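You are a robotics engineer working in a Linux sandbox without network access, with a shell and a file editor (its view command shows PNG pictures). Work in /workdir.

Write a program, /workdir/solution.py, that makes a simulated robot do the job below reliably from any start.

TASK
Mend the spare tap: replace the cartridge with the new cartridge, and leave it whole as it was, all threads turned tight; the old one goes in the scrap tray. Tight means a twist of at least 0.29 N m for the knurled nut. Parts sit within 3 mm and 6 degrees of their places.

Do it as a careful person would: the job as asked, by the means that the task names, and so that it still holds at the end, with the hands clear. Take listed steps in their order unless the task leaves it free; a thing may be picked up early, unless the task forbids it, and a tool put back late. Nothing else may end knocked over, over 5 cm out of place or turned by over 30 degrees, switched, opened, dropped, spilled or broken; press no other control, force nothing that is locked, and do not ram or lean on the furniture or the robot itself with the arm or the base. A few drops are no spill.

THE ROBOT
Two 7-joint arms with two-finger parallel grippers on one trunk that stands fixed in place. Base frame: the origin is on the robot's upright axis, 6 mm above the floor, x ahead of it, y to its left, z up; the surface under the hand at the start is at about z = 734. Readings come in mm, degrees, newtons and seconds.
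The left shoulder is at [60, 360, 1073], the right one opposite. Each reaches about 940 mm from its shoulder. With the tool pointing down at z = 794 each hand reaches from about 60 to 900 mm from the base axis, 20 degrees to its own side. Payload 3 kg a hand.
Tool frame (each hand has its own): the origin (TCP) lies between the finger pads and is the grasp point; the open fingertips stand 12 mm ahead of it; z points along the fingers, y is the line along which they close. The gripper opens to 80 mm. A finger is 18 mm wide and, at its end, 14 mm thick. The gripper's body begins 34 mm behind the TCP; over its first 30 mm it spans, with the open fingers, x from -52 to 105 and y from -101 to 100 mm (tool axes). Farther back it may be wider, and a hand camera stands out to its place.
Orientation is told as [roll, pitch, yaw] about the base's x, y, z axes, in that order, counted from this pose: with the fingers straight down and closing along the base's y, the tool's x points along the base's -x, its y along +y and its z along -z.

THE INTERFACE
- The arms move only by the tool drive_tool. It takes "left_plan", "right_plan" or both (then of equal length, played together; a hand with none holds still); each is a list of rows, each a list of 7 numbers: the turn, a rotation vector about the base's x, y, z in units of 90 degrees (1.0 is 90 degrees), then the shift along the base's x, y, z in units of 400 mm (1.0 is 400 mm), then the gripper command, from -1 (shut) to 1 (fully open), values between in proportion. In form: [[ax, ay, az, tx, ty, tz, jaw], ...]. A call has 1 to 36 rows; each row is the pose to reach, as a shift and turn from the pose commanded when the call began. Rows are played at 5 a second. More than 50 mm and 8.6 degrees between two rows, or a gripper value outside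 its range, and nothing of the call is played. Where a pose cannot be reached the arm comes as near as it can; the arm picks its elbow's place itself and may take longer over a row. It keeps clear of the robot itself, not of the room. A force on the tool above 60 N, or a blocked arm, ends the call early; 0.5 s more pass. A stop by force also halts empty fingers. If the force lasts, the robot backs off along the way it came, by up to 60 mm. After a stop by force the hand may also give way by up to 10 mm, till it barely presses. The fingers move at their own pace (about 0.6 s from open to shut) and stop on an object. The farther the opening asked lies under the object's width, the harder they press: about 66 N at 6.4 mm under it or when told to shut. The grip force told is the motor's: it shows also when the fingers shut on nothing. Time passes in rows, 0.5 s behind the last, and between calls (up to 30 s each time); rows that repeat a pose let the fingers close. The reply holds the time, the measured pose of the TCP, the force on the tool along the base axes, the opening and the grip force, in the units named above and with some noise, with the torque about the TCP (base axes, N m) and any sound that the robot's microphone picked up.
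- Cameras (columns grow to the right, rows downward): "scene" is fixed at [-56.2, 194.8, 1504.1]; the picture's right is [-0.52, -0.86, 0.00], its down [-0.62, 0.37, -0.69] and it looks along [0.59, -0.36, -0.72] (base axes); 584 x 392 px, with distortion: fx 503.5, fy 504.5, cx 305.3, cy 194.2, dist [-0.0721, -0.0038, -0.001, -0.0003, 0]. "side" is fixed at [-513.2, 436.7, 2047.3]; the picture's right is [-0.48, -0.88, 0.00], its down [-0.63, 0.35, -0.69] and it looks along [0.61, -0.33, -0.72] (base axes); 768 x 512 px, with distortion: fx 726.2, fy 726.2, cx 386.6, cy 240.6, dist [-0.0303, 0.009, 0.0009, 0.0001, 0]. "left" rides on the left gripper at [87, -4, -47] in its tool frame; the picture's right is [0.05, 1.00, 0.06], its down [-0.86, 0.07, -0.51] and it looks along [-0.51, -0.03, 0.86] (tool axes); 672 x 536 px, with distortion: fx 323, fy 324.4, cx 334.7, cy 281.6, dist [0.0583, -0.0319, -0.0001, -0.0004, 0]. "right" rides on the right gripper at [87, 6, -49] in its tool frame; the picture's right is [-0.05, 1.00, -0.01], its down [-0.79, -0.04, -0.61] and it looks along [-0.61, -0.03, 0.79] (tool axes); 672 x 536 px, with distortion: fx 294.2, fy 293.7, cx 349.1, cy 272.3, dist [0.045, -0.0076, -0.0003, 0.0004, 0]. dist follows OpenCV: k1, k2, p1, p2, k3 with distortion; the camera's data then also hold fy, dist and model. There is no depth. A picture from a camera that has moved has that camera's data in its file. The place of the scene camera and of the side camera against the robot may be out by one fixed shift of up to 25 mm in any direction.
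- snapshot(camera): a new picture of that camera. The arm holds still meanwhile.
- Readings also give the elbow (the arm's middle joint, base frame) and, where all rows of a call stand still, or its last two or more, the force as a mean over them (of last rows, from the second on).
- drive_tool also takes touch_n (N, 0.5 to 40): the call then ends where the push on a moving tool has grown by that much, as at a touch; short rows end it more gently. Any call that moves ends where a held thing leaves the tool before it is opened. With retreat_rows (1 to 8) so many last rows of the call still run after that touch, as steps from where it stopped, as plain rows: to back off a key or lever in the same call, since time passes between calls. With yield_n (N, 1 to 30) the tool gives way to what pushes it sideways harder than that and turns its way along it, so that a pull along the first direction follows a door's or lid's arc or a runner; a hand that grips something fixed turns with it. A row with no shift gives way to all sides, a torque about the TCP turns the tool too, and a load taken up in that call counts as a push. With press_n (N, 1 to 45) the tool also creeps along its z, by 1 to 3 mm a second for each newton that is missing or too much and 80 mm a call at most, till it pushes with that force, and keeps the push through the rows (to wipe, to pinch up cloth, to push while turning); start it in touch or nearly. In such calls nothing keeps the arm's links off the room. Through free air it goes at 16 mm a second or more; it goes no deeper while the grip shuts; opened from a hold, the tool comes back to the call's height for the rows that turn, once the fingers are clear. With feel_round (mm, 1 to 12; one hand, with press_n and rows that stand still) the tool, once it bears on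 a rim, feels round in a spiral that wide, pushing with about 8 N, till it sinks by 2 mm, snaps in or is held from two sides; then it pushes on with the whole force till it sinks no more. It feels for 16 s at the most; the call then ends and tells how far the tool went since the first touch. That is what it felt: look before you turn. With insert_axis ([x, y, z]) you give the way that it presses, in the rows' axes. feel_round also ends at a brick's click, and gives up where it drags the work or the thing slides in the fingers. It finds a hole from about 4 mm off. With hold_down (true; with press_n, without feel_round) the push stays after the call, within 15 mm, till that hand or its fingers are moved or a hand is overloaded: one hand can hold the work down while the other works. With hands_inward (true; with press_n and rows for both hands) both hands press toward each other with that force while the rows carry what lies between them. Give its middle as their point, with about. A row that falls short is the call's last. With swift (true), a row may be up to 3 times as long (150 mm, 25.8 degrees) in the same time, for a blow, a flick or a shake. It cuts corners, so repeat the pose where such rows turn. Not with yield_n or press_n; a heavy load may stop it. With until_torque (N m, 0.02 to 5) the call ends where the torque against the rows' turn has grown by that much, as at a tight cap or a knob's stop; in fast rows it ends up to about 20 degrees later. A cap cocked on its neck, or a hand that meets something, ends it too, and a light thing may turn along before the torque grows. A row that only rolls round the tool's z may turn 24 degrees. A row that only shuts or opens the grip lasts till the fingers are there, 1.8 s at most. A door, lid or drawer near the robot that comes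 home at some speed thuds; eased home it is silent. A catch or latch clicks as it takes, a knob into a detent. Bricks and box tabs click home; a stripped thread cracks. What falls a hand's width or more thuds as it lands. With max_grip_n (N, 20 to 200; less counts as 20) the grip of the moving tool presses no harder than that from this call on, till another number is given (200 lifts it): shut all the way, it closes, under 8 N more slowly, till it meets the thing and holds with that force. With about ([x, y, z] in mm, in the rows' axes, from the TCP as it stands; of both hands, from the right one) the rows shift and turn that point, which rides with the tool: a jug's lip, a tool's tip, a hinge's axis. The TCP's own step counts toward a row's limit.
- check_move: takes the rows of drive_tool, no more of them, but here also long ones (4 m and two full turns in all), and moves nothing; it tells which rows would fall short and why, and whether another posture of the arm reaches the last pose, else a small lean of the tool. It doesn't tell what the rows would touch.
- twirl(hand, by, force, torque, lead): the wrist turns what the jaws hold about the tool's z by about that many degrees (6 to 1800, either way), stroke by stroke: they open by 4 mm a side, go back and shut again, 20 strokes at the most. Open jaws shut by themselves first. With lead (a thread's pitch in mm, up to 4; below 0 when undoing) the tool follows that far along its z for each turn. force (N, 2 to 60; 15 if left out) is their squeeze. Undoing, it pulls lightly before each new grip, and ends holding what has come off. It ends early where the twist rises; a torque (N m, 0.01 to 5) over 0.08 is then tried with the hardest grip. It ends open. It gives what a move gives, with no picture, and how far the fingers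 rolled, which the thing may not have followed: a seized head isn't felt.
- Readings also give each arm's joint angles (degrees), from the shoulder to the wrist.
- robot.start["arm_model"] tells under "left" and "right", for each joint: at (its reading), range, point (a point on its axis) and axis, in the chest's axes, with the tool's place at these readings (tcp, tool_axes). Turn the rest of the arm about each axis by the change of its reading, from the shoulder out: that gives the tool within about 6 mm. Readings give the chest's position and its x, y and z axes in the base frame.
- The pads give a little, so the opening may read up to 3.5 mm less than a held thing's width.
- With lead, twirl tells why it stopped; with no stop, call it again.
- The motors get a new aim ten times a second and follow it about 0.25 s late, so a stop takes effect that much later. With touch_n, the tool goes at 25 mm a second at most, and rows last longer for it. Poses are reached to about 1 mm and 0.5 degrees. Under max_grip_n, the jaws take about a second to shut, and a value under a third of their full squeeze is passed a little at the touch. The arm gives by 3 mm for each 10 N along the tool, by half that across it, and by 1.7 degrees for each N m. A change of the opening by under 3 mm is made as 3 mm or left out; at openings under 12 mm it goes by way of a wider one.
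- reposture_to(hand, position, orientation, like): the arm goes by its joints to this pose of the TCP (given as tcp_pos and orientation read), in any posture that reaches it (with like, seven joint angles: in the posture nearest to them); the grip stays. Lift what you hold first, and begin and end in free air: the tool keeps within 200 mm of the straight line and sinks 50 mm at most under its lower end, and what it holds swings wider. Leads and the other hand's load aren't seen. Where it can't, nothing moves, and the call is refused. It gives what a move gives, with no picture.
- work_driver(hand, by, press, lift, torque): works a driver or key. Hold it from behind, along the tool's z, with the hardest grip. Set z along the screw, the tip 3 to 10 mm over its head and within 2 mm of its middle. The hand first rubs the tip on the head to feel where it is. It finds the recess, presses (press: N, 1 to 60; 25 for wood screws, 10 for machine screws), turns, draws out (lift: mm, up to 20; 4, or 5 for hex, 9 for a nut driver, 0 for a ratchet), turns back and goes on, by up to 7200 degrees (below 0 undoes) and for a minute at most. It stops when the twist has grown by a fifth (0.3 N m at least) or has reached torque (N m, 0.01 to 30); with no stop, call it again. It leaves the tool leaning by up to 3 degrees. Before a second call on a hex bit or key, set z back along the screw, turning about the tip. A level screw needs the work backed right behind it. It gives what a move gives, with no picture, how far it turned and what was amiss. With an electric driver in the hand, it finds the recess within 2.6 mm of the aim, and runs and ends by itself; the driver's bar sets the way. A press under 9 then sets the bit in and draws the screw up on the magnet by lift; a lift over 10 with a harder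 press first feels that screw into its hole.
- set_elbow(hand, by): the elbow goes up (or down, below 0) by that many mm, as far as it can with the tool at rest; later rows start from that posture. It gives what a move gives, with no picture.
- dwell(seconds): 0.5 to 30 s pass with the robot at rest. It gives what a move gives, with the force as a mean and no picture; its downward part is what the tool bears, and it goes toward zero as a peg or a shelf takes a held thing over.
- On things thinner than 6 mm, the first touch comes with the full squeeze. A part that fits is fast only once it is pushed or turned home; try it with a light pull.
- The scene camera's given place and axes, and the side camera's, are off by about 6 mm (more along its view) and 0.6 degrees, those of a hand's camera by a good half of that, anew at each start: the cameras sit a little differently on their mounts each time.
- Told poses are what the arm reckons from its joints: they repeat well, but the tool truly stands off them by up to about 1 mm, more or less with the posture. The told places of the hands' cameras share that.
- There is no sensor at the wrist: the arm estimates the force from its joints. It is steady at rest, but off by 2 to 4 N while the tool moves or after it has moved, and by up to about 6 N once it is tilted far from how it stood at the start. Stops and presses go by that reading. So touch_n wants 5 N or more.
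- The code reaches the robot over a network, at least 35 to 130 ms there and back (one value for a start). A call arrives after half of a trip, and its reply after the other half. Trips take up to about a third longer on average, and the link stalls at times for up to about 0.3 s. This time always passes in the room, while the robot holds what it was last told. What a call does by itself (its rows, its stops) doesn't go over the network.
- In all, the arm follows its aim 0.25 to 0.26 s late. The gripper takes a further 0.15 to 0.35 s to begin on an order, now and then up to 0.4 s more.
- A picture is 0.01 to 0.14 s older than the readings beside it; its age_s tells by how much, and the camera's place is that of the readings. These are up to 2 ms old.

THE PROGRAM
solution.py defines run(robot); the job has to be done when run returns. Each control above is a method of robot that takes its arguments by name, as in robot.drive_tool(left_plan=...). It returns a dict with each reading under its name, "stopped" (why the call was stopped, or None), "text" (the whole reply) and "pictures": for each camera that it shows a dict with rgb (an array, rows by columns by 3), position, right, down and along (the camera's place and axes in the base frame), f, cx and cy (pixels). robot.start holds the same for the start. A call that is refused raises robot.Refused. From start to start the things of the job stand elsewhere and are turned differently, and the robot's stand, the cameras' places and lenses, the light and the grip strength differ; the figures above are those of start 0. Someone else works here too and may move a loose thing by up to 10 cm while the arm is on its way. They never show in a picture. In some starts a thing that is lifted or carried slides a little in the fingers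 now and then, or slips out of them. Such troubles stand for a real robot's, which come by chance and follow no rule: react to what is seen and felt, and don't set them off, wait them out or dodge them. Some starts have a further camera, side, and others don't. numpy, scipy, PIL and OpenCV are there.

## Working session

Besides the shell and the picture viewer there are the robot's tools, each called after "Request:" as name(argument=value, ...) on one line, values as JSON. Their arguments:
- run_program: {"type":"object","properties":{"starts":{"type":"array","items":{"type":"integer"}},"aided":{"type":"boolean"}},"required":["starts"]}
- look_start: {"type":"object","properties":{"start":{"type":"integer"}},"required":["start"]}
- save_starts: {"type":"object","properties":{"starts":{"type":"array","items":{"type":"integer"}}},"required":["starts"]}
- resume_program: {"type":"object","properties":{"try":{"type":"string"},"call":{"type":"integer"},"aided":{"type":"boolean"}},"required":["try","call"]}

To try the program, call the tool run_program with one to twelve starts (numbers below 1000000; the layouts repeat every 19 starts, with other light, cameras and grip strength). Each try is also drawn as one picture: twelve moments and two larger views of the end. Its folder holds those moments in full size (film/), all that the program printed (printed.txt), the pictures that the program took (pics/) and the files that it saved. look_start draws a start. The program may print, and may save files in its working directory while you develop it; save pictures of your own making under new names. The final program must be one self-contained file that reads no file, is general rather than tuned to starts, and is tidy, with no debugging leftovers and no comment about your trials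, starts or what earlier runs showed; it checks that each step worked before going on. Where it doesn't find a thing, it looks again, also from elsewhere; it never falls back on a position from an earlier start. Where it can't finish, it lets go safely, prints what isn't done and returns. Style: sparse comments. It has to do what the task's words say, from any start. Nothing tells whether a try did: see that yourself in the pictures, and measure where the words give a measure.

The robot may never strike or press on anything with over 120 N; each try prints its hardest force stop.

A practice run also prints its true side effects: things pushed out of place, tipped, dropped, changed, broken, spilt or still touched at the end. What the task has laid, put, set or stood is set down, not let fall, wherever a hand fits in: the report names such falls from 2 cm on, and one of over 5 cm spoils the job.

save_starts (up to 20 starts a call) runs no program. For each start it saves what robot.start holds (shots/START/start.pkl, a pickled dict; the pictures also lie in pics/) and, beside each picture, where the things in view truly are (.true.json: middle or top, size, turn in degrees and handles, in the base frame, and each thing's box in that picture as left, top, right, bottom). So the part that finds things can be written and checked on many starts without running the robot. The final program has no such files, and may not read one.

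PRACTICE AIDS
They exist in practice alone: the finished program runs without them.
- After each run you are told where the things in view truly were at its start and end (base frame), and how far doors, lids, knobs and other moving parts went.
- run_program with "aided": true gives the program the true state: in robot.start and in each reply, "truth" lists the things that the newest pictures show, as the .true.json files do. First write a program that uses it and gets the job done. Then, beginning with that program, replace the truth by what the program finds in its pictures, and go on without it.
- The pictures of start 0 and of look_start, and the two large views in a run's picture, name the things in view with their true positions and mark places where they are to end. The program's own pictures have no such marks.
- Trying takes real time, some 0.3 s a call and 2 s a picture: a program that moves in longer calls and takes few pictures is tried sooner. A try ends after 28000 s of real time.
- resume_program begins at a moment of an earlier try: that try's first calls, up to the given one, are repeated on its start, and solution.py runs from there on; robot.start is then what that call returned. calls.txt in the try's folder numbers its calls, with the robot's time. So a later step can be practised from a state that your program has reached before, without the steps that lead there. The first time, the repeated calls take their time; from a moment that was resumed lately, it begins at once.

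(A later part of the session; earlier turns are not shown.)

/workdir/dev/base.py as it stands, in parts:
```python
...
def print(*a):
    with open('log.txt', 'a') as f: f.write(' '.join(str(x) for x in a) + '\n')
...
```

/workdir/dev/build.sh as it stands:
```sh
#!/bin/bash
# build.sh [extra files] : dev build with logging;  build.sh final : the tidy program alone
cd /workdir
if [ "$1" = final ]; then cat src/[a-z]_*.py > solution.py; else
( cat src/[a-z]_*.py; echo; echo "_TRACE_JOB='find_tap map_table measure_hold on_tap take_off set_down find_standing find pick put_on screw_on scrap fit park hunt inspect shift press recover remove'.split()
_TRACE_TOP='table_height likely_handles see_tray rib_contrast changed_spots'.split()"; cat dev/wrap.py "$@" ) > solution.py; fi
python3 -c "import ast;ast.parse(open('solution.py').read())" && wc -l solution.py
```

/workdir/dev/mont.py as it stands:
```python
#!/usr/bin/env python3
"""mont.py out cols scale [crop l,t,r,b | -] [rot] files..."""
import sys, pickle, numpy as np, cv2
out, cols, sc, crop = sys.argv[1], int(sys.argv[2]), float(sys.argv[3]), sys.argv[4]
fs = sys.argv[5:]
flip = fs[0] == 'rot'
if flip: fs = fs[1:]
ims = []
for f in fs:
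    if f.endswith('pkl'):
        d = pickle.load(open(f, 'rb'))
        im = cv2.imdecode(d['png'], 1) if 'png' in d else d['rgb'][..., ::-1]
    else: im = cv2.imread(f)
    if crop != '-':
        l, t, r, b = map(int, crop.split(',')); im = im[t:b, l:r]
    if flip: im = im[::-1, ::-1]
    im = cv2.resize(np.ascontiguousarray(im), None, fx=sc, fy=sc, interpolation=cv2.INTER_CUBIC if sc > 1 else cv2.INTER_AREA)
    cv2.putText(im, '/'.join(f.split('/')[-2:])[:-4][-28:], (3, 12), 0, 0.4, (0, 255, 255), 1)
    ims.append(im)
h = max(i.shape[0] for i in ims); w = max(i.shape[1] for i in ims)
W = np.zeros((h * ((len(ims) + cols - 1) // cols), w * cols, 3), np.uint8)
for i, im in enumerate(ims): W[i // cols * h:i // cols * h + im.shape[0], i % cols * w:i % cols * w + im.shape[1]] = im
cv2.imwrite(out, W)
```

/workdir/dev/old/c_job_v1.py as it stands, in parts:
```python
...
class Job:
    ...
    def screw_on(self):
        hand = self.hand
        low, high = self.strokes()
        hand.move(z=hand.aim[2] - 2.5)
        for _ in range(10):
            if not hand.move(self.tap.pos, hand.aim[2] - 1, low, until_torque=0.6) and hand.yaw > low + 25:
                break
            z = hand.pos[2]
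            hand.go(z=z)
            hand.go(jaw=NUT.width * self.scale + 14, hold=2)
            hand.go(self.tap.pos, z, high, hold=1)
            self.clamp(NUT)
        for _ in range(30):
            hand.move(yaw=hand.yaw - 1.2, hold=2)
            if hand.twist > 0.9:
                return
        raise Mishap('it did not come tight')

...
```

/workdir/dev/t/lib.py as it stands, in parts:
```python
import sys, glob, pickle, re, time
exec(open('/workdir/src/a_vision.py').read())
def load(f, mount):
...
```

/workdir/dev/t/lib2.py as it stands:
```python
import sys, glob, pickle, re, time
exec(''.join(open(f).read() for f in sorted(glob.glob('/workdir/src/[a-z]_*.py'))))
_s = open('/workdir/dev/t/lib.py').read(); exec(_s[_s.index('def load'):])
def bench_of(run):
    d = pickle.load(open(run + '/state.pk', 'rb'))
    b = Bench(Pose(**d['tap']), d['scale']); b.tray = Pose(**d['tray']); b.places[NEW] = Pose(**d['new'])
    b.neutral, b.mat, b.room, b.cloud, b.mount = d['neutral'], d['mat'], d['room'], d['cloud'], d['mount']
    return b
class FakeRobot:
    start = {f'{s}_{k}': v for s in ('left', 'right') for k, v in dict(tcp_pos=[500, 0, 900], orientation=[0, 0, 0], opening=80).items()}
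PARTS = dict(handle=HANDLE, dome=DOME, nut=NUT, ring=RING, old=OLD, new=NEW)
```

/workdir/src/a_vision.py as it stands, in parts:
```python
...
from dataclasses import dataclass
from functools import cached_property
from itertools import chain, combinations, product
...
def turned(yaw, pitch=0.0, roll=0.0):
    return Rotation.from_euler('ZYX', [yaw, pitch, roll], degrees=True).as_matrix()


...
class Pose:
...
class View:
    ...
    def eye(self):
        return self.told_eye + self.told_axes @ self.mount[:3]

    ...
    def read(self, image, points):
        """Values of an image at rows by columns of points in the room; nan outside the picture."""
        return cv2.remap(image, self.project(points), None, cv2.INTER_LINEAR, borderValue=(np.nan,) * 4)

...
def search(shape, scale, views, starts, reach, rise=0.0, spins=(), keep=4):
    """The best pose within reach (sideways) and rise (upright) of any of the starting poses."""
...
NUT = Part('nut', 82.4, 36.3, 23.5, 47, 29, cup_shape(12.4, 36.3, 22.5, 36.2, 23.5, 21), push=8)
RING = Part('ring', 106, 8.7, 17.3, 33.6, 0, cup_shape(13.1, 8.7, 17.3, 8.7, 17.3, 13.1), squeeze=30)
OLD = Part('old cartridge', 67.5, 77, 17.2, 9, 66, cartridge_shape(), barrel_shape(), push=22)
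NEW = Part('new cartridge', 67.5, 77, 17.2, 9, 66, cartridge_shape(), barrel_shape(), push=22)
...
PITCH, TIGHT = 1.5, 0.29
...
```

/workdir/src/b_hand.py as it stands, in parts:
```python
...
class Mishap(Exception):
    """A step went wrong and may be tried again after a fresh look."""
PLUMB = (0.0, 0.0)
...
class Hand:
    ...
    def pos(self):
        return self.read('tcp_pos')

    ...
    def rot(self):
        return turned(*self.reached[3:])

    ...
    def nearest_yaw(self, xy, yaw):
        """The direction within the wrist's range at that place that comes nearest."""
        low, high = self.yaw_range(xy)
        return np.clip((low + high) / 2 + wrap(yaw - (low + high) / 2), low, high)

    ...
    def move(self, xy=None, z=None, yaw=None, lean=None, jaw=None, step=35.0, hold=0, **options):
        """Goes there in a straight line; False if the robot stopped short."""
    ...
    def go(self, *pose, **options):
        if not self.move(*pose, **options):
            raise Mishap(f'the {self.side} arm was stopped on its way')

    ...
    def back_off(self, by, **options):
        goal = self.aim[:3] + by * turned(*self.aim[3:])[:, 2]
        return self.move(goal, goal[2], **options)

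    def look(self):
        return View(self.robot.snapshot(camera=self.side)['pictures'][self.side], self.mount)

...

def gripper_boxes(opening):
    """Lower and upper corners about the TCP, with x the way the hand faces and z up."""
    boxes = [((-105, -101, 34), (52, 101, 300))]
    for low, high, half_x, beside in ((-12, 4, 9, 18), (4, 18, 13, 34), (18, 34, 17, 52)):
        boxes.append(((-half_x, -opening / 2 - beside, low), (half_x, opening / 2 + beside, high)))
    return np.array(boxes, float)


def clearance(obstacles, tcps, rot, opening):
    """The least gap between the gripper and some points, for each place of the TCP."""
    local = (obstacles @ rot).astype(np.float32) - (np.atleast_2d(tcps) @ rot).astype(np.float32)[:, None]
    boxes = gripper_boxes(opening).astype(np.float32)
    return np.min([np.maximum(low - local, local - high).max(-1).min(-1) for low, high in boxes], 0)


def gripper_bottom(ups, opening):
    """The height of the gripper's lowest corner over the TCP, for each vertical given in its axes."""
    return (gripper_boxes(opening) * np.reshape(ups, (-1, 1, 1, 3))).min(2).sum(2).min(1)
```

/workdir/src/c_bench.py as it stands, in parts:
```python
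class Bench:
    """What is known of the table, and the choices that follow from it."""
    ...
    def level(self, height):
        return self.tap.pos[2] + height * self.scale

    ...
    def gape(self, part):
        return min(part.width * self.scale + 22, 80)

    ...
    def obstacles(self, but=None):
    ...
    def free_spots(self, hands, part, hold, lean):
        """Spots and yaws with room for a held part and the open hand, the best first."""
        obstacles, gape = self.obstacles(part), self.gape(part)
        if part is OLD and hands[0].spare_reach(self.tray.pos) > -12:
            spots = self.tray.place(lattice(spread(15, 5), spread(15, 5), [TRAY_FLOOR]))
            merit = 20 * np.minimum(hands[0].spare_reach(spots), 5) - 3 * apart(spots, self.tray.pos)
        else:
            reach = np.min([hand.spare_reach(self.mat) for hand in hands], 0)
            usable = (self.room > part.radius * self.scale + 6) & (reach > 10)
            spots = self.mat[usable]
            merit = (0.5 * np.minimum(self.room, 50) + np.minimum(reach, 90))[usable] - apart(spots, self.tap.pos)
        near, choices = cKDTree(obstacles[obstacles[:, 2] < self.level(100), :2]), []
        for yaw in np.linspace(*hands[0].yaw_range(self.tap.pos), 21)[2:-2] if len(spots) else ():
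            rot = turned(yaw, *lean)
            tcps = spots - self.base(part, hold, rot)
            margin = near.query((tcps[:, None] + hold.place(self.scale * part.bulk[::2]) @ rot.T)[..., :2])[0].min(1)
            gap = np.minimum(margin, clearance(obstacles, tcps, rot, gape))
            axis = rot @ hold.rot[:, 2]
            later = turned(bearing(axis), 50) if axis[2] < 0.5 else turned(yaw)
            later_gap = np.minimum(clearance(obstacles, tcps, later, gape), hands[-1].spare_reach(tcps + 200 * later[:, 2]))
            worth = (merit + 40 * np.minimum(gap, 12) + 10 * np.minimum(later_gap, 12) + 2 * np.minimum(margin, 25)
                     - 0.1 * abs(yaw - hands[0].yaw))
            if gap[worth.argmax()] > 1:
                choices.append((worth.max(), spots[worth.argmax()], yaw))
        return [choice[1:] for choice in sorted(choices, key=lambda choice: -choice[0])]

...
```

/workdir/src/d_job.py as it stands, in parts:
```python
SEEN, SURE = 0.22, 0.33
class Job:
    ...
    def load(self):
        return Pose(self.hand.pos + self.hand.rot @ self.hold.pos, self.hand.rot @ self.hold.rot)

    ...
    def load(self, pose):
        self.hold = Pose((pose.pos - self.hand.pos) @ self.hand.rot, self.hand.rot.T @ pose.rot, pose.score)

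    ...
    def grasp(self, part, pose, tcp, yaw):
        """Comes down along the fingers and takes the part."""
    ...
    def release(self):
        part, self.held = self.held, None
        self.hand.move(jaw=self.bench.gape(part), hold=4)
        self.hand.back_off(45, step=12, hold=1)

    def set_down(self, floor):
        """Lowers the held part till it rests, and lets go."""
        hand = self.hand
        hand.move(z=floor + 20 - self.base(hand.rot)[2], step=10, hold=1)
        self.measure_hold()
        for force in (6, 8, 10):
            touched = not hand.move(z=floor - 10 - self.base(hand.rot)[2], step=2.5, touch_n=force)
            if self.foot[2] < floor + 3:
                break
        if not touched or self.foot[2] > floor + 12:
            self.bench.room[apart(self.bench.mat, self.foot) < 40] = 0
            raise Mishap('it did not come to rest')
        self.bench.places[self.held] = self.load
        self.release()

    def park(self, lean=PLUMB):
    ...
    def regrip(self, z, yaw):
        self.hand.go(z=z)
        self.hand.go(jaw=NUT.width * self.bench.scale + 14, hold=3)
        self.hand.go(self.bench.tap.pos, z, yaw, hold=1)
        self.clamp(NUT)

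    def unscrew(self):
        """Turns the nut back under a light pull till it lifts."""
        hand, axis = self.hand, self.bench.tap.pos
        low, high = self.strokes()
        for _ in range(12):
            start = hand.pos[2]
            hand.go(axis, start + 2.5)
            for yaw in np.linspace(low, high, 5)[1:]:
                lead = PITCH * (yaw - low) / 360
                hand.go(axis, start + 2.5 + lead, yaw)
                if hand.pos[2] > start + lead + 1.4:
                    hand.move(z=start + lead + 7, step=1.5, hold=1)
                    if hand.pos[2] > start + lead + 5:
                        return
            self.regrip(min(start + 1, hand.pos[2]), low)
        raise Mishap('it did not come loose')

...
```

View /workdir/my/m.png

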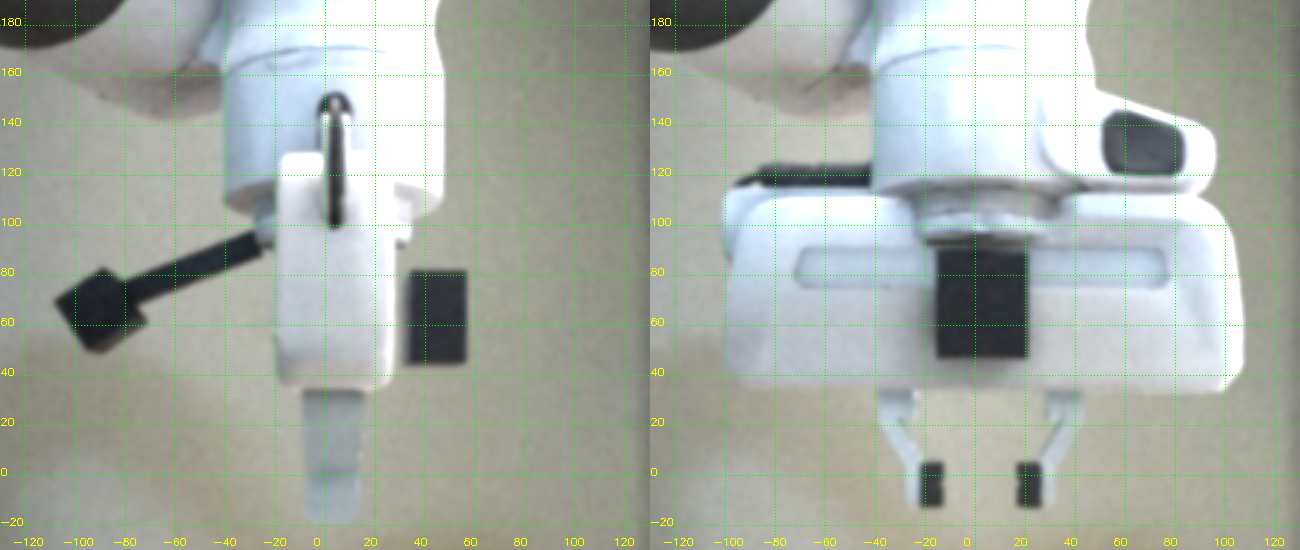

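```bash
cd /workdir && cat > /tmp/g.py <<'EOF'
exec(open('/workdir/dev/t/lib2.py').read())
A=[]
for f in glob.glob('shots/*/start.pkl'):
    d=pickle.load(open(f,'rb'))
    for s in ('left','right'):
        p=d['pictures'][s]; R=turned(*d[s+'_orientation'][::-1]); a=np.array(p['along'])@R
        A.append(np.r_[(np.array(p['position'])-d[s+'_tcp_pos'])@R, np.degrees(np.arctan2(a[0],-a[2])), p['f'], p['rgb'].shape[:2]])
A=np.array(A); print(A.min(0).round(1),A.max(0).round(1))
EOF
python3 /tmp/g.py
```

```text
[-95.4  -6.9  46.6  29.5 265.4 536.  672. ] [-83.1   5.7  53.6  39.1 344.  536.  672. ]
```

```bash
cd /workdir && python3 - <<'EOF'
p='src/b_hand.py'; s=open(p).read()
i=s.index('def gripper_boxes'); j=s.index('def gripper_bottom')
s=s[:i]+'''def gripper_boxes(opening):
    """Lower and upper corners of pads, fingers, body, camera and wrist, with x the way the hand faces and z up."""
    spans = ((-9, 9, opening / 2 + 15, -12, 6), (-11, 11, opening / 2 + 27, 6, 34), (-22, 22, 103, 34, 60),
             (-33, 33, 103, 60, 100), (-105, 52, 21, 44, 56), (-116, 52, 21, 56, 100), (-65, 65, 103, 100, 300))
    return np.array([((back, -half, low), (front, half, high)) for back, front, half, low, high in spans], np.float32)


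def clearance(obstacles, tcps, rot, opening):
    """The least gap between the gripper and some points, for each place of the TCP."""
    x, y, z = (np.float32(obstacles @ axis) - np.float32(np.atleast_2d(tcps) @ axis)[:, None] for axis in rot.T)
    gaps = [reduce(np.maximum, (low[0] - x, x - high[0], abs(y) - high[1], low[2] - z, z - high[2])).min(1)
            for low, high in gripper_boxes(opening)]
    return np.min(gaps, 0)


'''+s[j:]
open(p,'w').write(s)
p='src/a_vision.py'; s=open(p).read()
s=s.replace("import cached_property","import cached_property, reduce").replace("33.6, 0, cup","33.6, 6, cup")
open(p,'w').write(s)
p='src/c_bench.py'; s=open(p).read()
s=s.replace('''        if part is OLD and hands''','''        near, choices = cKDTree(obstacles[obstacles[:, 2] < self.level(100), :2]), []
        if part is OLD and hands''')
s=s.replace('''(reach > 10)
''','''(reach > 10)
            usable &= near.query(self.mat[:, :2])[0] > part.radius * self.scale + 4
''')
s=s.replace('''        near, choices = cKDTree(obstacles[obstacles[:, 2] < self.level(100), :2]), []
        for yaw''','''        for yaw''')
open(p,'w').write(s)
EOF
python3 dev/t/plan.py runs/013_start11
```

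```text
handle (0, 0) 143 w 390 pick [25.  0.  0.] tcp [ 0.  0. 17.] lean [0. 0.] tilt 0 spot 17 (array([105.,  15.,   0.]), -161) t 0.4 1.3
handle (-24, 0) 191 w 383 pick [ 40. -24.  -0.] tcp [ 0. -0. 17.] lean [0. 0.] tilt 0 spot 17 (array([96., 42.,  0.]), -147) t 0.4 1.3
handle (3.6, 180) 46 w 20 pick [-54.  50.  -6.] tcp [-0.  3.  2.] lean [-32.  12.] tilt 97 spot 17 (array([ -30., -147.,    0.]), -2) t 0.3 1.3
handle (-8.7, 90) 27 w 222 pick [128. -20.   7.] tcp [2. 7. 8.] lean [52.  0.] tilt 18 spot 17 (array([   6., -120.,    0.]), -118) t 0.2 1.2
handle (-8.7, -90) 43 w 50 pick [130.   0.   6.] tcp [-0. -0.  5.] lean [0. 4.] tilt 90 spot 17 (array([   6., -129.,    0.]), -118) t 0.2 1.3
   park [96. 42.  0.] -147 -146.89478144772391
dome (0, 0) 362 w 390 pick [-125.    0.    0.] tcp [ 0.  0. 36.] lean [0. 0.] tilt 0 spot 17 (array([105., -21.,   0.]), -45) t 0.5 0.9
dome (90, 0) 87 w 328 pick [-140.  -25.    0.] tcp [ 0.  0. 20.] lean [56.  0.] tilt 9 spot 17 (array([   6., -120.,    0.]), -118) t 0.2 0.8
dome (0, 180) 228 w 60 pick [-170.   65.    0.] tcp [-0. -0.  5.] lean [-24.   0.] tilt 91 spot 17 (array([ -12., -147.,    0.]), 13) t 0.5 0.8
   park [ 96. -48.   0.] 13 12.605218552276085
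nut (0, 0) 336 w 390 pick [-125.    0.    0.] tcp [ 0.  0. 16.] lean [0. 0.] tilt 0 spot 17 (array([  42., -102.,    0.]), -103) t 0.5 0.8
nut (90, 0) 72 w 299 pick [-140.  -20.    0.] tcp [-4.  0. 30.] lean [60.  0.] tilt 10 spot 17 (array([  15., -111.,    0.]), -118) t 0.2 0.8
nut (0, 180) 197 w 60 pick [ 70. -35.  -0.] tcp [-0. -0.  5.] lean [56.  0.] tilt 89 spot 17 (array([ -84., -156.,    0.]), -16) t 0.4 0.8
   park [  15. -111.    0.] -118 -117.89478144772391
ring (0, 0) 26 w 342 pick [10.  0.  0.] tcp [ 0.  0. 14.] lean [0. 0.] tilt 0 spot 17 (array([ -48., -138.,    0.]), 27) t 0.3 1.1
ring (90, 0) NONE
   park [ -48. -138.    0.] 27 27.105218552276114
old cartridge (0, 0) 498 w 390 pick [-125.    0.    0.] tcp [ 0.  0. 64.] lean [0. 0.] tilt 0 spot 17 (array([105., 170.,   4.]), -2) t 0.3 0.0
old cartridge (90, 0) NONE
   park [105. 170.   4.] -2 -1.8947814477239149
-2.842170943040401e-14
```

```bash
cd /workdir && dev/build.sh
```

```text
1409 solution.py
```

Request:
run_program(starts=[14], aided=true)

```text
start 14: the program ran to its end; ended at 1021 s after 573 calls; force stops 0; side effects: none; picture: runs/018_start14/film.png
truly, at the start (base frame, mm): new cartridge middle [574.0, 56.0, 770.0], turned -49.0 degrees; cover dome middle [488.0, -25.0, 830.0], turned -96.0 degrees; mixer handle middle [457.0, -22.0, 869.0], turned -96.0 degrees; scrap top [493.0, -172.0, 738.0], turned -82.0 degrees; pink soap bottle middle [610.0, -340.0, 783.0], turned -108.0 degrees; palm brush middle [400.0, -317.0, 771.0], turned -90.0 degrees; pink pump head middle [497.0, -374.0, 745.0], turned -124.0 degrees; green soap bottle middle [602.0, -439.0, 783.0], turned -64.0 degrees; scrap tray middle [493.0, -172.0, 746.0], turned -82.0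 degrees; cream gift box right inner wall middle [478.0, 290.0, 735.0], turned to 0.0 degrees (shut 90.0, open 0.0); cream gift box right wall top middle [476.0, 322.0, 735.0], turned to 0.0 degrees (shut 90.0, open 0.0); cream gift box right outer wall middle [474.0, 354.0, 735.0], turned to -0.0 degrees (shut 90.0, open 0.0); cream gift box right back ear middle [557.0, 368.0, 735.0], turned to 0.0 degrees (shut 90.0, open 0.0); cream gift box right front ear middle [389.0, 357.0, 735.0], turned to -0.0 degrees (shut 90.0, open 0.0); cream gift box right lid wing middle [643.0, 385.0, 735.0], turned to 0.0 degrees (shut 90.0, open 0.0); cream gift box middle [466.0, 477.0, 735.0], turned -86.0 degrees
truly, at the end (base frame, mm): new cartridge middle [486.0, -25.0, 833.0], turned -96.0 degrees; thrust ring middle [495.0, -171.0, 777.0], turned -63.0 degrees; knurled nut middle [520.0, 116.0, 751.0], turned -124.0 degrees; cover dome middle [593.0, -21.0, 756.0], turned -121.0 degrees; mixer handle middle [459.0, 107.0, 750.0], turned -164.0 degrees; cartridge middle [494.0, -172.0, 774.0], turned -63.0 degrees; scrap top [493.0, -172.0, 738.0], turned -82.0 degrees; cream gift box left front ear middle [375.0, 586.0, 735.0], turned to -0.0 degrees (shut 90.0, open 0.0); drip grid middle [396.0, -575.0, 745.0], turned -103.0 degrees; cream gift box front wall middle [381.0, 471.0, 735.0], turned to 0.0 degrees (shut 90.0, open 0.0); cream gift box left outer wall middle [458.0, 599.0, 735.0], turned to -0.0 degrees (shut 90.0, open 0.0); cream gift box middle [466.0, 477.0, 735.0], turned -86.0 degrees; cream gift box left wall top middle [456.0, 631.0, 735.0], turned to 0.0 degrees (shut 90.0, open 0.0); cream gift box left inner wall middle [454.0, 663.0, 735.0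], turned to 0.0 degrees (shut 90.0, open 0.0)
truly, parts that move: cream gift box right inner wall turns from 90 (shut) to 0 (open) degrees: 0 at the start, 0 to 0 on the way, 0 at the end; cream gift box right wall top turns from 90 (shut) to 0 (open) degrees: 0 at the start, 0 to 0 on the way, 0 at the end; cream gift box right outer wall turns from 90 (shut) to 0 (open) degrees: -0 at the start, -0 to -0 on the way, -0 at the end; cream gift box right back ear turns from 90 (shut) to 0 (open) degrees: 0 at the start, 0 to 0 on the way, 0 at the end; cream gift box right front ear turns from 90 (shut) to 0 (open) degrees: -0 at the start, -0 to -0 on the way, -0 at the end; cream gift box right lid wing turns from 90 (shut) to 0 (open) degrees: 0 at the start, 0 to 0 on the way, 0 at the end; cream gift box back wall turns from 90 (shut) to 0 (open) degrees: -0 at the start, -0 to -0 on the way, -0 at the end; cream gift box front wall turns from 90 (shut) to 0 (open) degrees: 0 at the start, 0 to 0 on the way, 0 at the end
!! 207 take_off  nut <[488.2, -24.8, 810.6] y-6.2 s0.49> Mishap('it did not come loose')
Trying to take off the nut: it did not come loose.
!! 263 take_off  old cartridge <[488.2, -24.8, 795.8] y-6.2 s0.27> Mishap('the fingers did not close on it')
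Trying to take off the old cartridge: the fingers did not close on it.
!! 354 find  ring Mishap('it was not found')
Trying to fit the ring: it was not found.
!! 397 find  ring Mishap('it was not found')
Trying to fit the ring: it was not found.
!! 440 find  ring Mishap('it was not found')
Trying to fit the ring: it was not found.
!! 483 find  ring Mishap('it was not found')
Trying to fit the ring: it was not found.
!! 526 find  ring Mishap('it was not found')
Trying to fit the ring: it was not found.
!! 569 find  ring Mishap('it was not found')
Trying to fit the ring: it was not found.
Stopped: could not fit the ring. Not done: fit the ring; fit the nut; fit the dome; fit the handle; see that the old cartridge is still in the tray.
calls 573 t 1020.6 cpu 80
```

```bash
cd /workdir; R=runs/018_start14; grep -E "^  |heard" $R/log.txt | cut -c1-170 | sed -n '3,52p'; grep " unscrew " $R/log.txt | cut -c1-150 | sed -n '1,40p'
```

```text
  > find_tap  [486.5, -24.7, 854.7] = True <[488.2, -24.8, 733.4] y-6.2 s0.00> scale 0.927 mount [-0.99 -0.9   0.95 -0.01 -0.03 -0.03]
  > see_tray [   ] [488.2, -24.8, 733.4] 450 [4.5, 0.0, -0.10000000149011612] = <[490.5, -170.5, 733.4] y7.8 s0.48> 
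  > map_table  [   ] =  
  > on_tap  handle = <[488.2, -24.8, 852.5] y-6.2 s0.40> dz -0.0
48 l take_off t=85.0 p=[487.9,-24.7,897.5] o=[-0.1,0.2,-6.6] F=[0.3,0.4,-0.1] Tz=-0.01 w=37.4 g=37 heard: pop handle:[457, -22, 897] y-6 t0
  > measure_hold  =  handle<[-1.0, 0.2, -15.9] y0.6 s0.41>
  > take_off  handle <[488.2, -24.8, 852.5] y-6.2 s0.40> =  
  > measure_hold  =  handle<[-0.6, -0.1, -16.0] y1.0 s0.37>
  > set_down  733.38 =  
  > park  =  
  > remove  handle =  
  > on_tap  dome = <[488.2, -24.8, 807.1] y-6.2 s0.37> dz -0.1
68 l take_off t=115.6 p=[488.2,-24.6,868.9] o=[0.1,-0.2,-6.2] F=[-0.5,0.0,1.0] Tz=0.01 w=48.8 g=37 heard: pop dome:[488, -25, 858] y-6 t0
  > measure_hold  =  dome<[-0.7, -0.0, -33.4] y0.0 s0.46>
  > take_off  dome <[488.2, -24.8, 807.1] y-6.2 s0.37> =  
  > measure_hold  =  dome<[-0.9, -0.2, -33.4] y0.0 s0.46>
  > set_down  733.38 =  
  > park  =  
  > remove  dome =  
  > on_tap  nut = <[488.2, -24.8, 810.6] y-6.2 s0.49> dz 0.8
  !! take_off  nut <[488.2, -24.8, 810.6] y-6.2 s0.49> Mishap('it did not come loose')
  > recover  =  
  > on_tap  nut = <[488.2, -24.8, 813.7] y-6.2 s0.58> dz 3.9
  > measure_hold  =  nut<[-1.1, 0.1, -27.8] y-157.6 s0.60>
  > take_off  nut <[488.2, -24.8, 813.7] y-6.2 s0.58> =  
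  > measure_hold  =  nut<[-1.0, -0.1, -27.8] y-157.6 s0.55>
  > set_down  733.38 =  
  > park  =  
  > remove  nut =  
  > on_tap  ring = <[488.2, -24.8, 831.6] y-6.2 s0.31> dz -0.0
  > measure_hold  =  ring<[0.1, -0.1, -13.1] y0.2 s0.59>
  > take_off  ring <[488.2, -24.8, 831.6] y-6.2 s0.31> =  
  > measure_hold  =  ring<[0.3, -0.2, -12.9] y0.2 s0.53>
  > set_down  733.38 =  
  > park  =  
  > remove  ring =  
  > on_tap  old cartridge = <[488.2, -24.8, 795.8] y-6.2 s0.27> dz -0.1
  !! take_off  old cartridge <[488.2, -24.8, 795.8] y-6.2 s0.27> Mishap('the fingers did not close on it')
  > recover  =  
  > on_tap  old cartridge = <[488.2, -24.8, 795.6] y-6.2 s0.34> dz -0.4
  > measure_hold  =  old cartridge<[-1.2, -0.2, -61.3] y0.0 s0.29>
  > take_off  old cartridge <[488.2, -24.8, 795.6] y-6.2 s0.34> =  
  > see_tray [] [488.2, -24.8, 733.4] 450 [4.5, 0.0, -0.10000000149011612] = <[492.0, -172.1, 733.4] y7.7 s0.60> 
  > measure_hold  =  old cartridge<[-0.8, -0.4, -62.2] y0.1 s0.30>
  > set_down  736.88 =  
  > park  =  
  > remove  old cartridge =  
  > find_standing  old cartridge <[496.4, -169.9, 735.3] y27.1 s0.00> = <[495.2, -170.2, 736.6] y-61.1 s0.43> 
  > find  old cartridge = <[495.2, -170.2, 736.6] y-61.1 s0.43> 
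  > see_tray [] [488.2, -24.8, 733.4] 450 [4.5, 0.0, -0.10000000149011612] = <[492.8, -170.6, 733.4] y7.7 s0.69> 
88 l unscrew t=146.5 p=[487.8,-24.4,837.8] o=[-0.4,-0.2,151.1] F=[1.4,-1.0,-2.5] Tz=0.24 w=43.4 g=37
89 l unscrew t=148.7 p=[487.9,-24.7,838.2] o=[-0.6,0.0,-149.0] F=[-1.4,0.0,-6.1] Tz=0.22 w=43.4 g=37 nut:[488, -25, 829] y3 t0
90 l unscrew t=150.9 p=[488.1,-24.8,838.6] o=[-0.4,0.1,-89.1] F=[-1.1,-1.0,-2.2] Tz=0.15 w=43.4 g=37 nut:[488, -25, 829] y63 t0
91 l unscrew t=153.2 p=[488.4,-24.7,839.1] o=[-0.1,-0.1,-29.0] F=[-2.3,2.2,-1.1] Tz=0.18 w=43.4 g=37 nut:[488, -25, 829] y123 t0
92 l unscrew t=155.4 p=[488.5,-24.5,839.7] o=[0.1,-0.4,31.2] F=[0.4,2.7,-3.1] Tz=0.13 w=43.4 g=37 nut:[488, -25, 829] y-176 t0
98 l unscrew t=168.3 p=[488.3,-24.7,838.2] o=[-0.2,-0.1,151.1] F=[-0.9,-1.5,-3.0] Tz=0.16 w=43.7 g=37
99 l unscrew t=170.5 p=[488.4,-24.4,838.6] o=[-0.4,-0.1,-149.0] F=[-1.8,1.2,-1.8] Tz=0.12 w=43.7 g=36 nut:[488, -25, 830] y-116 t0
100 l unscrew t=172.8 p=[488.3,-24.1,839.1] o=[-0.3,0.1,-88.8] F=[-1.0,-2.0,-6.5] Tz=0.13 w=43.7 g=37 nut:[488, -25, 830] y-56 t0
101 l unscrew t=175.0 p=[488.1,-24.3,839.5] o=[0.0,0.0,-28.9] F=[-1.2,-0.6,-1.4] Tz=-0.04 w=43.7 g=37 nut:[488, -25, 830] y4 t0
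102 l unscrew t=177.2 p=[488.0,-24.7,840.1] o=[0.1,-0.3,31.0] F=[-1.0,0.3,-1.3] Tz=-0.17 w=43.7 g=38 nut:[488, -25, 830] y64 t0
108 l unscrew t=190.1 p=[488.0,-24.2,839.1] o=[-0.2,0.0,151.1] F=[0.0,0.4,-4.4] Tz=-0.01 w=43.2 g=36
109 l unscrew t=192.3 p=[488.0,-24.5,839.4] o=[-0.4,0.0,-148.7] F=[0.9,-0.7,-7.3] Tz=0.18 w=43.2 g=38 nut:[488, -25, 831] y124 t0
110 l unscrew t=194.5 p=[488.2,-24.7,839.8] o=[-0.3,0.1,-89.0] F=[0.2,-0.6,-6.2] Tz=0.34 w=43.2 g=37 nut:[488, -25, 831] y-177 t0
111 l unscrew t=196.7 p=[488.4,-24.6,840.2] o=[-0.1,-0.1,-28.9] F=[-0.9,0.4,-2.0] Tz=0.08 w=43.2 g=37 nut:[488, -25, 831] y-117 t0
112 l unscrew t=198.9 p=[488.4,-24.5,840.7] o=[0.0,-0.3,31.0] F=[0.4,1.1,-2.7] Tz=0.12 w=43.2 g=37 nut:[488, -25, 831] y-57 t0
118 l unscrew t=211.8 p=[488.4,-24.4,839.2] o=[-0.4,-0.3,150.8] F=[0.5,-0.3,-3.3] Tz=-0.06 w=43.6 g=37
119 l unscrew t=214.0 p=[488.4,-24.4,839.6] o=[-0.5,-0.1,-148.9] F=[-0.7,-0.4,-6.1] Tz=0.29 w=43.6 g=37 nut:[488, -25, 831] y4 t0
120 l unscrew t=216.2 p=[488.3,-24.4,839.9] o=[-0.4,0.1,-88.8] F=[0.5,0.1,-2.1] Tz=0.2 w=43.6 g=37 nut:[488, -25, 832] y64 t0
121 l unscrew t=218.4 p=[488.1,-24.4,840.2] o=[0.0,0.0,-28.9] F=[0.2,0.5,-2.4] Tz=0.07 w=43.6 g=37 nut:[488, -25, 832] y124 t0
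122 l unscrew t=220.6 p=[488.0,-24.7,841.5] o=[-0.2,-0.2,31.2] F=[-0.1,0.6,-1.0] Tz=-0.07 w=43.6 g=37 nut:[487, -25, 833] y-176 t0
128 l unscrew t=233.4 p=[487.9,-24.8,840.3] o=[-0.1,-0.3,150.9] F=[0.2,-0.5,0.4] Tz=-0.03 w=43.9 g=37 nut:[487, -25, 833] y-176 t0
129 l unscrew t=235.7 p=[488.3,-24.5,840.6] o=[-0.1,-0.1,-149.0] F=[-0.6,-0.4,0.4] Tz=-0.02 w=43.9 g=37 nut:[488, -25, 833] y-116 t0
130 l unscrew t=237.9 p=[488.3,-23.9,840.6] o=[-0.1,-0.3,-89.0] F=[-0.7,0.4,0.3] Tz=0.1 w=43.9 g=37 nut:[488, -25, 833] y-56 t0
131 l unscrew t=240.1 p=[488.3,-24.2,841.0] o=[-0.1,-0.5,-28.8] F=[0.6,0.7,0.1] Tz=-0.12 w=43.9 g=37 nut:[488, -25, 834] y4 t1
132 l unscrew t=242.3 p=[487.9,-24.6,840.4] o=[-0.3,-0.1,30.9] F=[-0.9,-0.1,0.0] Tz=0.04 w=43.9 g=37 nut:[487, -25, 833] y64 t1
138 l unscrew t=255.2 p=[487.9,-24.6,839.3] o=[-0.2,-0.1,151.0] F=[-1.6,0.7,-1.1] Tz=0.17 w=43.3 g=37 nut:[487, -25, 833] y63 t0
139 l unscrew t=257.4 p=[488.1,-24.7,839.4] o=[-0.2,-0.2,-149.1] F=[-0.9,0.3,-2.1] Tz=0.17 w=43.3 g=37 nut:[488, -25, 832] y123 t0
140 l unscrew t=259.6 p=[487.9,-24.4,840.3] o=[-0.2,-0.3,-88.9] F=[0.4,-0.3,-0.2] Tz=0.14 w=43.3 g=37 nut:[487, -25, 833] y-176 t1
141 l unscrew t=261.8 p=[487.9,-24.5,839.9] o=[-0.2,-0.4,-29.3] F=[0.1,-0.3,-1.0] Tz=0.21 w=43.3 g=37 nut:[488, -25, 833] y-117 t1
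142 l unscrew t=264.0 p=[488.1,-24.6,840.5] o=[-0.3,-0.3,30.8] F=[-0.6,0.6,-1.0] Tz=0.03 w=43.3 g=37 nut:[488, -25, 833] y-57 t1
148 l unscrew t=276.9 p=[488.0,-25.0,838.9] o=[-0.2,-0.1,150.9] F=[-0.8,0.1,-0.1] Tz=-0.01 w=43.6 g=37 nut:[488, -26, 833] y-57 t0
149 l unscrew t=279.1 p=[488.4,-24.8,839.7] o=[-0.2,-0.2,-148.9] F=[-0.1,-0.8,-0.4] Tz=0.02 w=43.6 g=37 nut:[488, -26, 833] y3 t0
150 l unscrew t=281.3 p=[488.0,-24.4,839.4] o=[-0.2,-0.2,-89.0] F=[-0.2,0.8,-0.4] Tz=0.12 w=43.6 g=37 nut:[487, -25, 833] y63 t1
151 l unscrew t=283.5 p=[487.9,-24.4,840.3] o=[-0.3,-0.3,-28.7] F=[-0.6,0.6,0.2] Tz=-0.12 w=43.6 g=37 nut:[488, -25, 833] y123 t1
152 l unscrew t=285.8 p=[487.8,-24.8,839.9] o=[-0.3,-0.4,31.2] F=[-0.9,0.8,-0.6] Tz=0.16 w=43.6 g=37 nut:[487, -26, 833] y-177 t1
158 l unscrew t=298.4 p=[488.1,-24.0,838.2] o=[-0.1,-0.2,150.8] F=[-1.3,1.2,0.3] Tz=0.06 w=43.6 g=37
159 l unscrew t=300.6 p=[488.3,-24.5,839.0] o=[-0.1,-0.4,-149.0] F=[-1.1,0.4,1.0] Tz=0.12 w=43.6 g=37 nut:[488, -25, 833] y-117 t1
160 l unscrew t=302.8 p=[488.1,-24.3,839.0] o=[-0.2,-0.5,-88.8] F=[-1.4,1.2,0.3] Tz=0.02 w=43.6 g=37 nut:[488, -25, 833] y-57 t1
161 l unscrew t=305.1 p=[488.2,-24.4,838.8] o=[-0.4,-0.2,-29.0] F=[-1.0,-1.0,0.8] Tz=0.15 w=43.6 g=37 nut:[487, -25, 832] y3 t1
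162 l unscrew t=307.3 p=[488.4,-24.7,839.5] o=[-0.2,-0.3,31.0] F=[0.6,1.2,0.8] Tz=0.29 w=43.6 g=37 nut:[487, -26, 833] y63 t1
```

```bash
cd /workdir && R=runs/018_start14; awk '$1>=246 && $1<=272' $R/log.txt | cut -c1-210; ls $R/2[4-7]*.pkl
```

```text
247 l park t=476.5 p=[385.5,80.2,894.8] o=[0.1,0.0,-45.6] F=[-0.6,-0.5,0.5] Tz=0.2 w=30.9 g=29 ring:[386, 80, 885] y-44 t1
248 l park t=478.4 p=[386.0,80.3,796.5] o=[0.3,0.1,-45.5] F=[-0.9,-0.1,2.4] Tz=0.3 w=30.9 g=29 ring:[386, 79, 788] y-44 t1
249 l set_down t=479.8 p=[385.4,80.4,766.4] o=[0.4,0.1,-45.6] F=[-0.1,0.1,0.5] Tz=0.18 w=30.9 g=29 ring:[386, 79, 758] y-44 t1
250 look measure_hold
251 l set_down t=482.8 p=[385.9,79.2,746.9] o=[0.4,0.1,-45.6] F=[-0.3,-0.7,1.3] Tz=0.23 w=30.9 g=29 stopped in row 11 (left hand): TOUCH ring:[386, 78, 739] y-44 t1
252 l release t=484.4 p=[385.9,79.4,746.8] o=[-0.2,-0.2,-45.6] F=[0.8,-0.1,1.9] Tz=0.15 w=53.0 g=0 ring:[378, 70, 739] y-44 t3
253 l release t=486.0 p=[385.6,81.3,791.8] o=[-0.3,-0.2,-45.5] F=[0.4,0.0,-0.2] Tz=0.02 w=53.0 g=0 ring:[378, 72, 784] y-44 t3
254 l on_tap t=487.6 p=[385.7,80.4,911.8] o=[-0.5,-0.2,-45.6] F=[-0.6,-0.4,-0.1] Tz=-0.05 w=53.0 g=0 ring:[378, 73, 903] y-44 t3
255 l on_tap t=489.2 p=[488.8,-23.9,912.0] o=[0.1,0.0,-6.0] F=[-0.5,1.6,-0.5] Tz=0.17 w=53.0 g=0 ring:[488, -35, 904] y-5 t3
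256 l on_tap t=490.2 p=[488.0,-24.3,902.8] o=[0.0,-0.1,-6.3] F=[0.1,0.9,0.7] Tz=0.33 w=53.0 g=0 ring:[487, -36, 895] y-5 t3
257 look on_tap
258 l grasp t=492.4 p=[488.0,-24.3,902.8] o=[0.0,-0.1,-6.3] F=[0.2,0.9,0.7] Tz=0.32 w=31.3 g=18 ring:[488, -25, 895] y-5 t3
259 l grasp t=493.4 p=[488.0,-24.3,902.8] o=[-0.1,-0.1,-6.3] F=[0.3,1.0,0.7] Tz=0.32 w=31.3 g=18
260 l grasp t=494.4 p=[489.0,-24.6,902.1] o=[-0.2,0.1,-5.9] F=[-1.0,1.1,0.4] Tz=0.32 w=31.3 g=17 ring:[489, -25, 894] y-4 t3
261 l grasp t=497.0 p=[487.5,-24.8,856.9] o=[-0.2,0.1,-5.9] F=[-1.0,1.4,2.0] Tz=0.3 w=31.3 g=18 ring:[488, -26, 849] y-4 t3
262 l clamp t=499.0 p=[487.6,-24.7,856.9] o=[-0.2,0.1,-6.4] F=[-1.3,0.9,1.6] Tz=0.24 w=30.9 g=36 ring:[488, -26, 849] y-5 t3
263 l clamp t=500.9 p=[487.6,-24.7,857.0] o=[-0.2,0.1,-6.4] F=[-1.3,1.0,1.6] Tz=0.22 w=30.9 g=35
264 l recover t=502.7 p=[487.6,-24.7,857.0] o=[-0.2,0.1,-6.4] F=[-1.2,1.0,1.6] Tz=0.22 w=46.0 g=0 ring:[488, -26, 836] y-5 t0
265 l recover t=504.1 p=[487.7,-24.7,896.8] o=[-0.2,0.1,-6.4] F=[-0.3,0.4,1.1] Tz=-0.09 w=46.0 g=0
266 l on_tap t=505.1 p=[487.3,-24.9,901.9] o=[-0.2,0.1,-6.4] F=[-1.2,0.4,-0.1] Tz=-0.15 w=46.0 g=0
267 look on_tap
268 l grasp t=506.6 p=[487.3,-24.9,901.9] o=[-0.2,0.1,-6.4] F=[-1.2,0.4,0.0] Tz=-0.15 w=30.0 g=0
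269 l grasp t=507.7 p=[488.3,-24.6,902.9] o=[0.0,-0.3,-5.9] F=[-2.1,0.4,0.1] Tz=-0.12 w=30.0 g=0
270 l grasp t=510.3 p=[488.8,-25.3,857.4] o=[0.1,-0.3,-5.9] F=[-1.1,-0.3,1.1] Tz=0.2 w=30.0 g=0
271 l clamp t=512.3 p=[488.9,-25.1,857.3] o=[0.2,-0.3,-5.9] F=[-1.6,0.6,1.0] Tz=0.28 w=8.3 g=37 ring:[488, -26, 837] y-6 t0
272 l take_off t=515.3 p=[488.6,-24.9,886.7] o=[0.1,-0.3,-5.9] F=[-0.5,0.9,0.5] Tz=0.14 w=8.3 g=37 ring:[488, -26, 866] y-6 t0 old:[486, -25, 862] y-6 t0
runs/018_start14/245_measure_hold.pkl
runs/018_start14/250_measure_hold.pkl
runs/018_start14/257_on_tap.pkl
runs/018_start14/267_on_tap.pkl
runs/018_start14/274_measure_hold.pkl
runs/018_start14/278_tray_looks.pkl
```

```bash
cd /workdir && R=runs/018_start14; python3 dev/mont.py my/m.png 2 2 190,300,490,536 $R/250_measure_hold.pkl $R/257_on_tap.pkl; awk '$1>=238 && $1<=246' $R/log.txt | cut -c1-210
```

```text
238 l on_tap t=462.4 p=[487.9,-24.8,891.9] o=[0.1,-0.1,-6.4] F=[-1.0,-0.4,0.3] Tz=0.15 w=65.1 g=0
239 look on_tap
240 l grasp t=463.8 p=[487.9,-24.7,891.9] o=[0.1,-0.1,-6.4] F=[-0.9,-0.4,0.3] Tz=0.14 w=53.0 g=0
241 l grasp t=466.4 p=[487.9,-24.8,845.1] o=[0.2,-0.1,-6.4] F=[-0.6,-0.2,1.3] Tz=0.25 w=53.0 g=0
242 l clamp t=469.4 p=[487.6,-24.6,844.7] o=[0.2,-0.1,-6.4] F=[-0.8,0.4,1.1] Tz=0.24 w=30.9 g=28 ring:[488, -26, 836] y-5 t0
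243 l take_off t=472.4 p=[487.8,-24.9,872.8] o=[0.1,-0.1,-6.4] F=[-0.6,0.0,0.4] Tz=-0.25 w=30.9 g=29 ring:[488, -26, 865] y-5 t0
244 l take_off t=473.6 p=[488.0,-24.5,893.9] o=[0.1,-0.1,-6.4] F=[-0.7,0.2,1.0] Tz=-0.02 w=30.9 g=29 ring:[488, -25, 885] y-5 t0
245 look measure_hold
```

View /workdir/my/m.png

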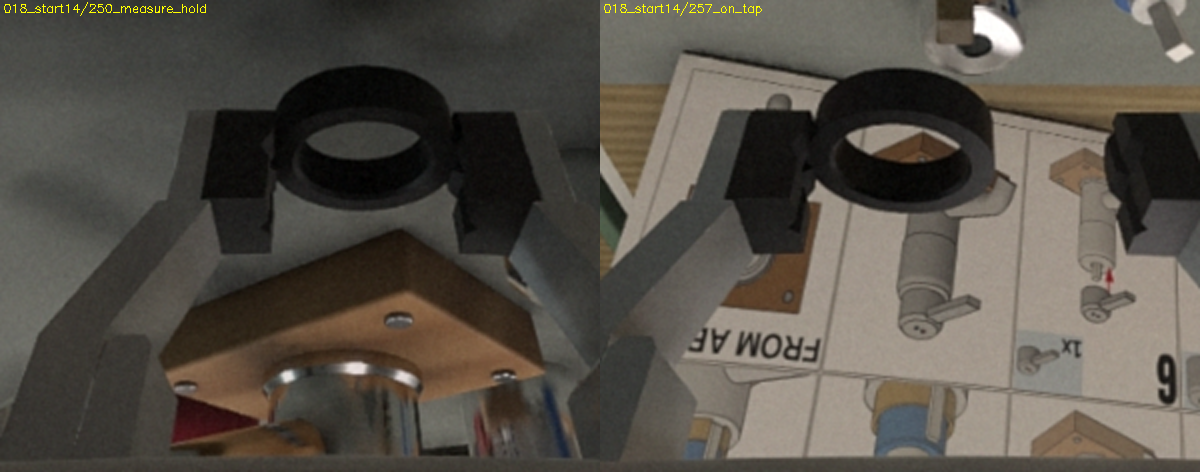

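```bash
cd /workdir && python3 - <<'EOF'
p='src/d_job.py'; s=open(p).read()
s=s.replace('''        self.hand.move(jaw=self.bench.gape(part), hold=4)
        self.hand.back_off(45, step=12, hold=1)
''','''        self.hand.move(jaw=self.bench.gape(part), hold=4)
        if part in self.bench.places and self.hand.lean == PLUMB:
            self.shake_off(part)
        self.hand.back_off(45, step=12, hold=1)

    def shake_off(self, part):
        """Rocks the open hand if the part has followed a finger, till it stays behind."""
        hand, pose = self.hand, self.bench.places[part]
        for _ in range(4):
            seen = search(part.core or part.shape, self.bench.scale, [hand.look()], [pose], 14)
            drift = (seen.pos - pose.pos) @ hand.rot[:, 1]
            if seen.score < SEEN or abs(drift) < 3:
                return
            pose.pos = seen.pos
            for pitch in (14, -14, 0):
                hand.move(lean=(pitch, 0), hold=1)
            hand.move(hand.aim[:3] + 5 * np.sign(drift) * hand.rot[:, 1], hold=1)
''')
i=s.index('        for _ in range(12):\n            start = hand.pos[2]'); j=s.index("        raise Mishap('it did not come loose')")
s=s[:i]+'''        for _ in range(10):
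            start, slack = hand.pos[2], hand.aim[2]
            hand.go(axis, slack + 4.5)
            for yaw in np.linspace(low, high, 4)[1:]:
                lead = PITCH * (yaw - low) / 360
                hand.go(axis, slack + 4.5 + lead, yaw)
                if hand.pos[2] > start + lead + 2:
                    hand.move(z=slack + lead + 9, step=1.5, hold=1)
                    if hand.pos[2] > start + lead + 5:
                        return
            self.regrip(slack + lead, low)
'''+s[j:]
open(p,'w').write(s)
EOF
cat > dev/embed.py <<'EOF'
"""embed.py run : prints code for _job(robot), a Job with that run's survey restored"""
import sys, zlib, base64
b = base64.b85encode(zlib.compress(open(sys.argv[1] + '/state.pk', 'rb').read())).decode()
print(f'''
def _job(robot):
    import zlib, base64
    d = _pk.loads(zlib.decompress(base64.b85decode({b!r})))
    j = Job(robot); b = j.bench = Bench(Pose(**d['tap']), d['scale']); b.tray = Pose(**d['tray']); b.places[NEW] = Pose(**d['new'])
    b.neutral, b.mat, b.room, b.cloud = d['neutral'], d['mat'], d['room'], d['cloud']; j.hand.mount[:] = d['mount']
    j.hand.aim[3] = j.hand.nearest_yaw(j.hand.pos, j.hand.aim[3])
    return j
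''')
EOF
python3 dev/embed.py runs/018_start14 > /tmp/st.py
cat > dev/x.py <<'EOF'
def _run(robot):
    j = _job(robot); h = j.hand; h.jaw = 0
    j.held, j.hold = RING, Pose(np.array([0.3, -0.2, -12.9]), np.eye(3))
    j.bench.places[RING] = j.load
    j.release()
    for k in range(3):
        p = j.bench.places[RING]; p = j.bench.places[RING] = search(RING.shape, j.bench.scale, [h.look()], [p], 14)
        j.grasp(RING, p, p.pos + 13.3 * Z, h.yaw)
        j.set_down(j.bench.level(0))
EOF
dev/build.sh /tmp/st.py dev/x.py; grep -n "^25[0-3]" runs/018_start14/calls.txt | cut -c1-100
```

```text
1442 solution.py
250:250 479.9 s snapshot
251:251 482.8 s drive_tool
252:252 484.4 s drive_tool
253:253 486.0 s drive_tool
```

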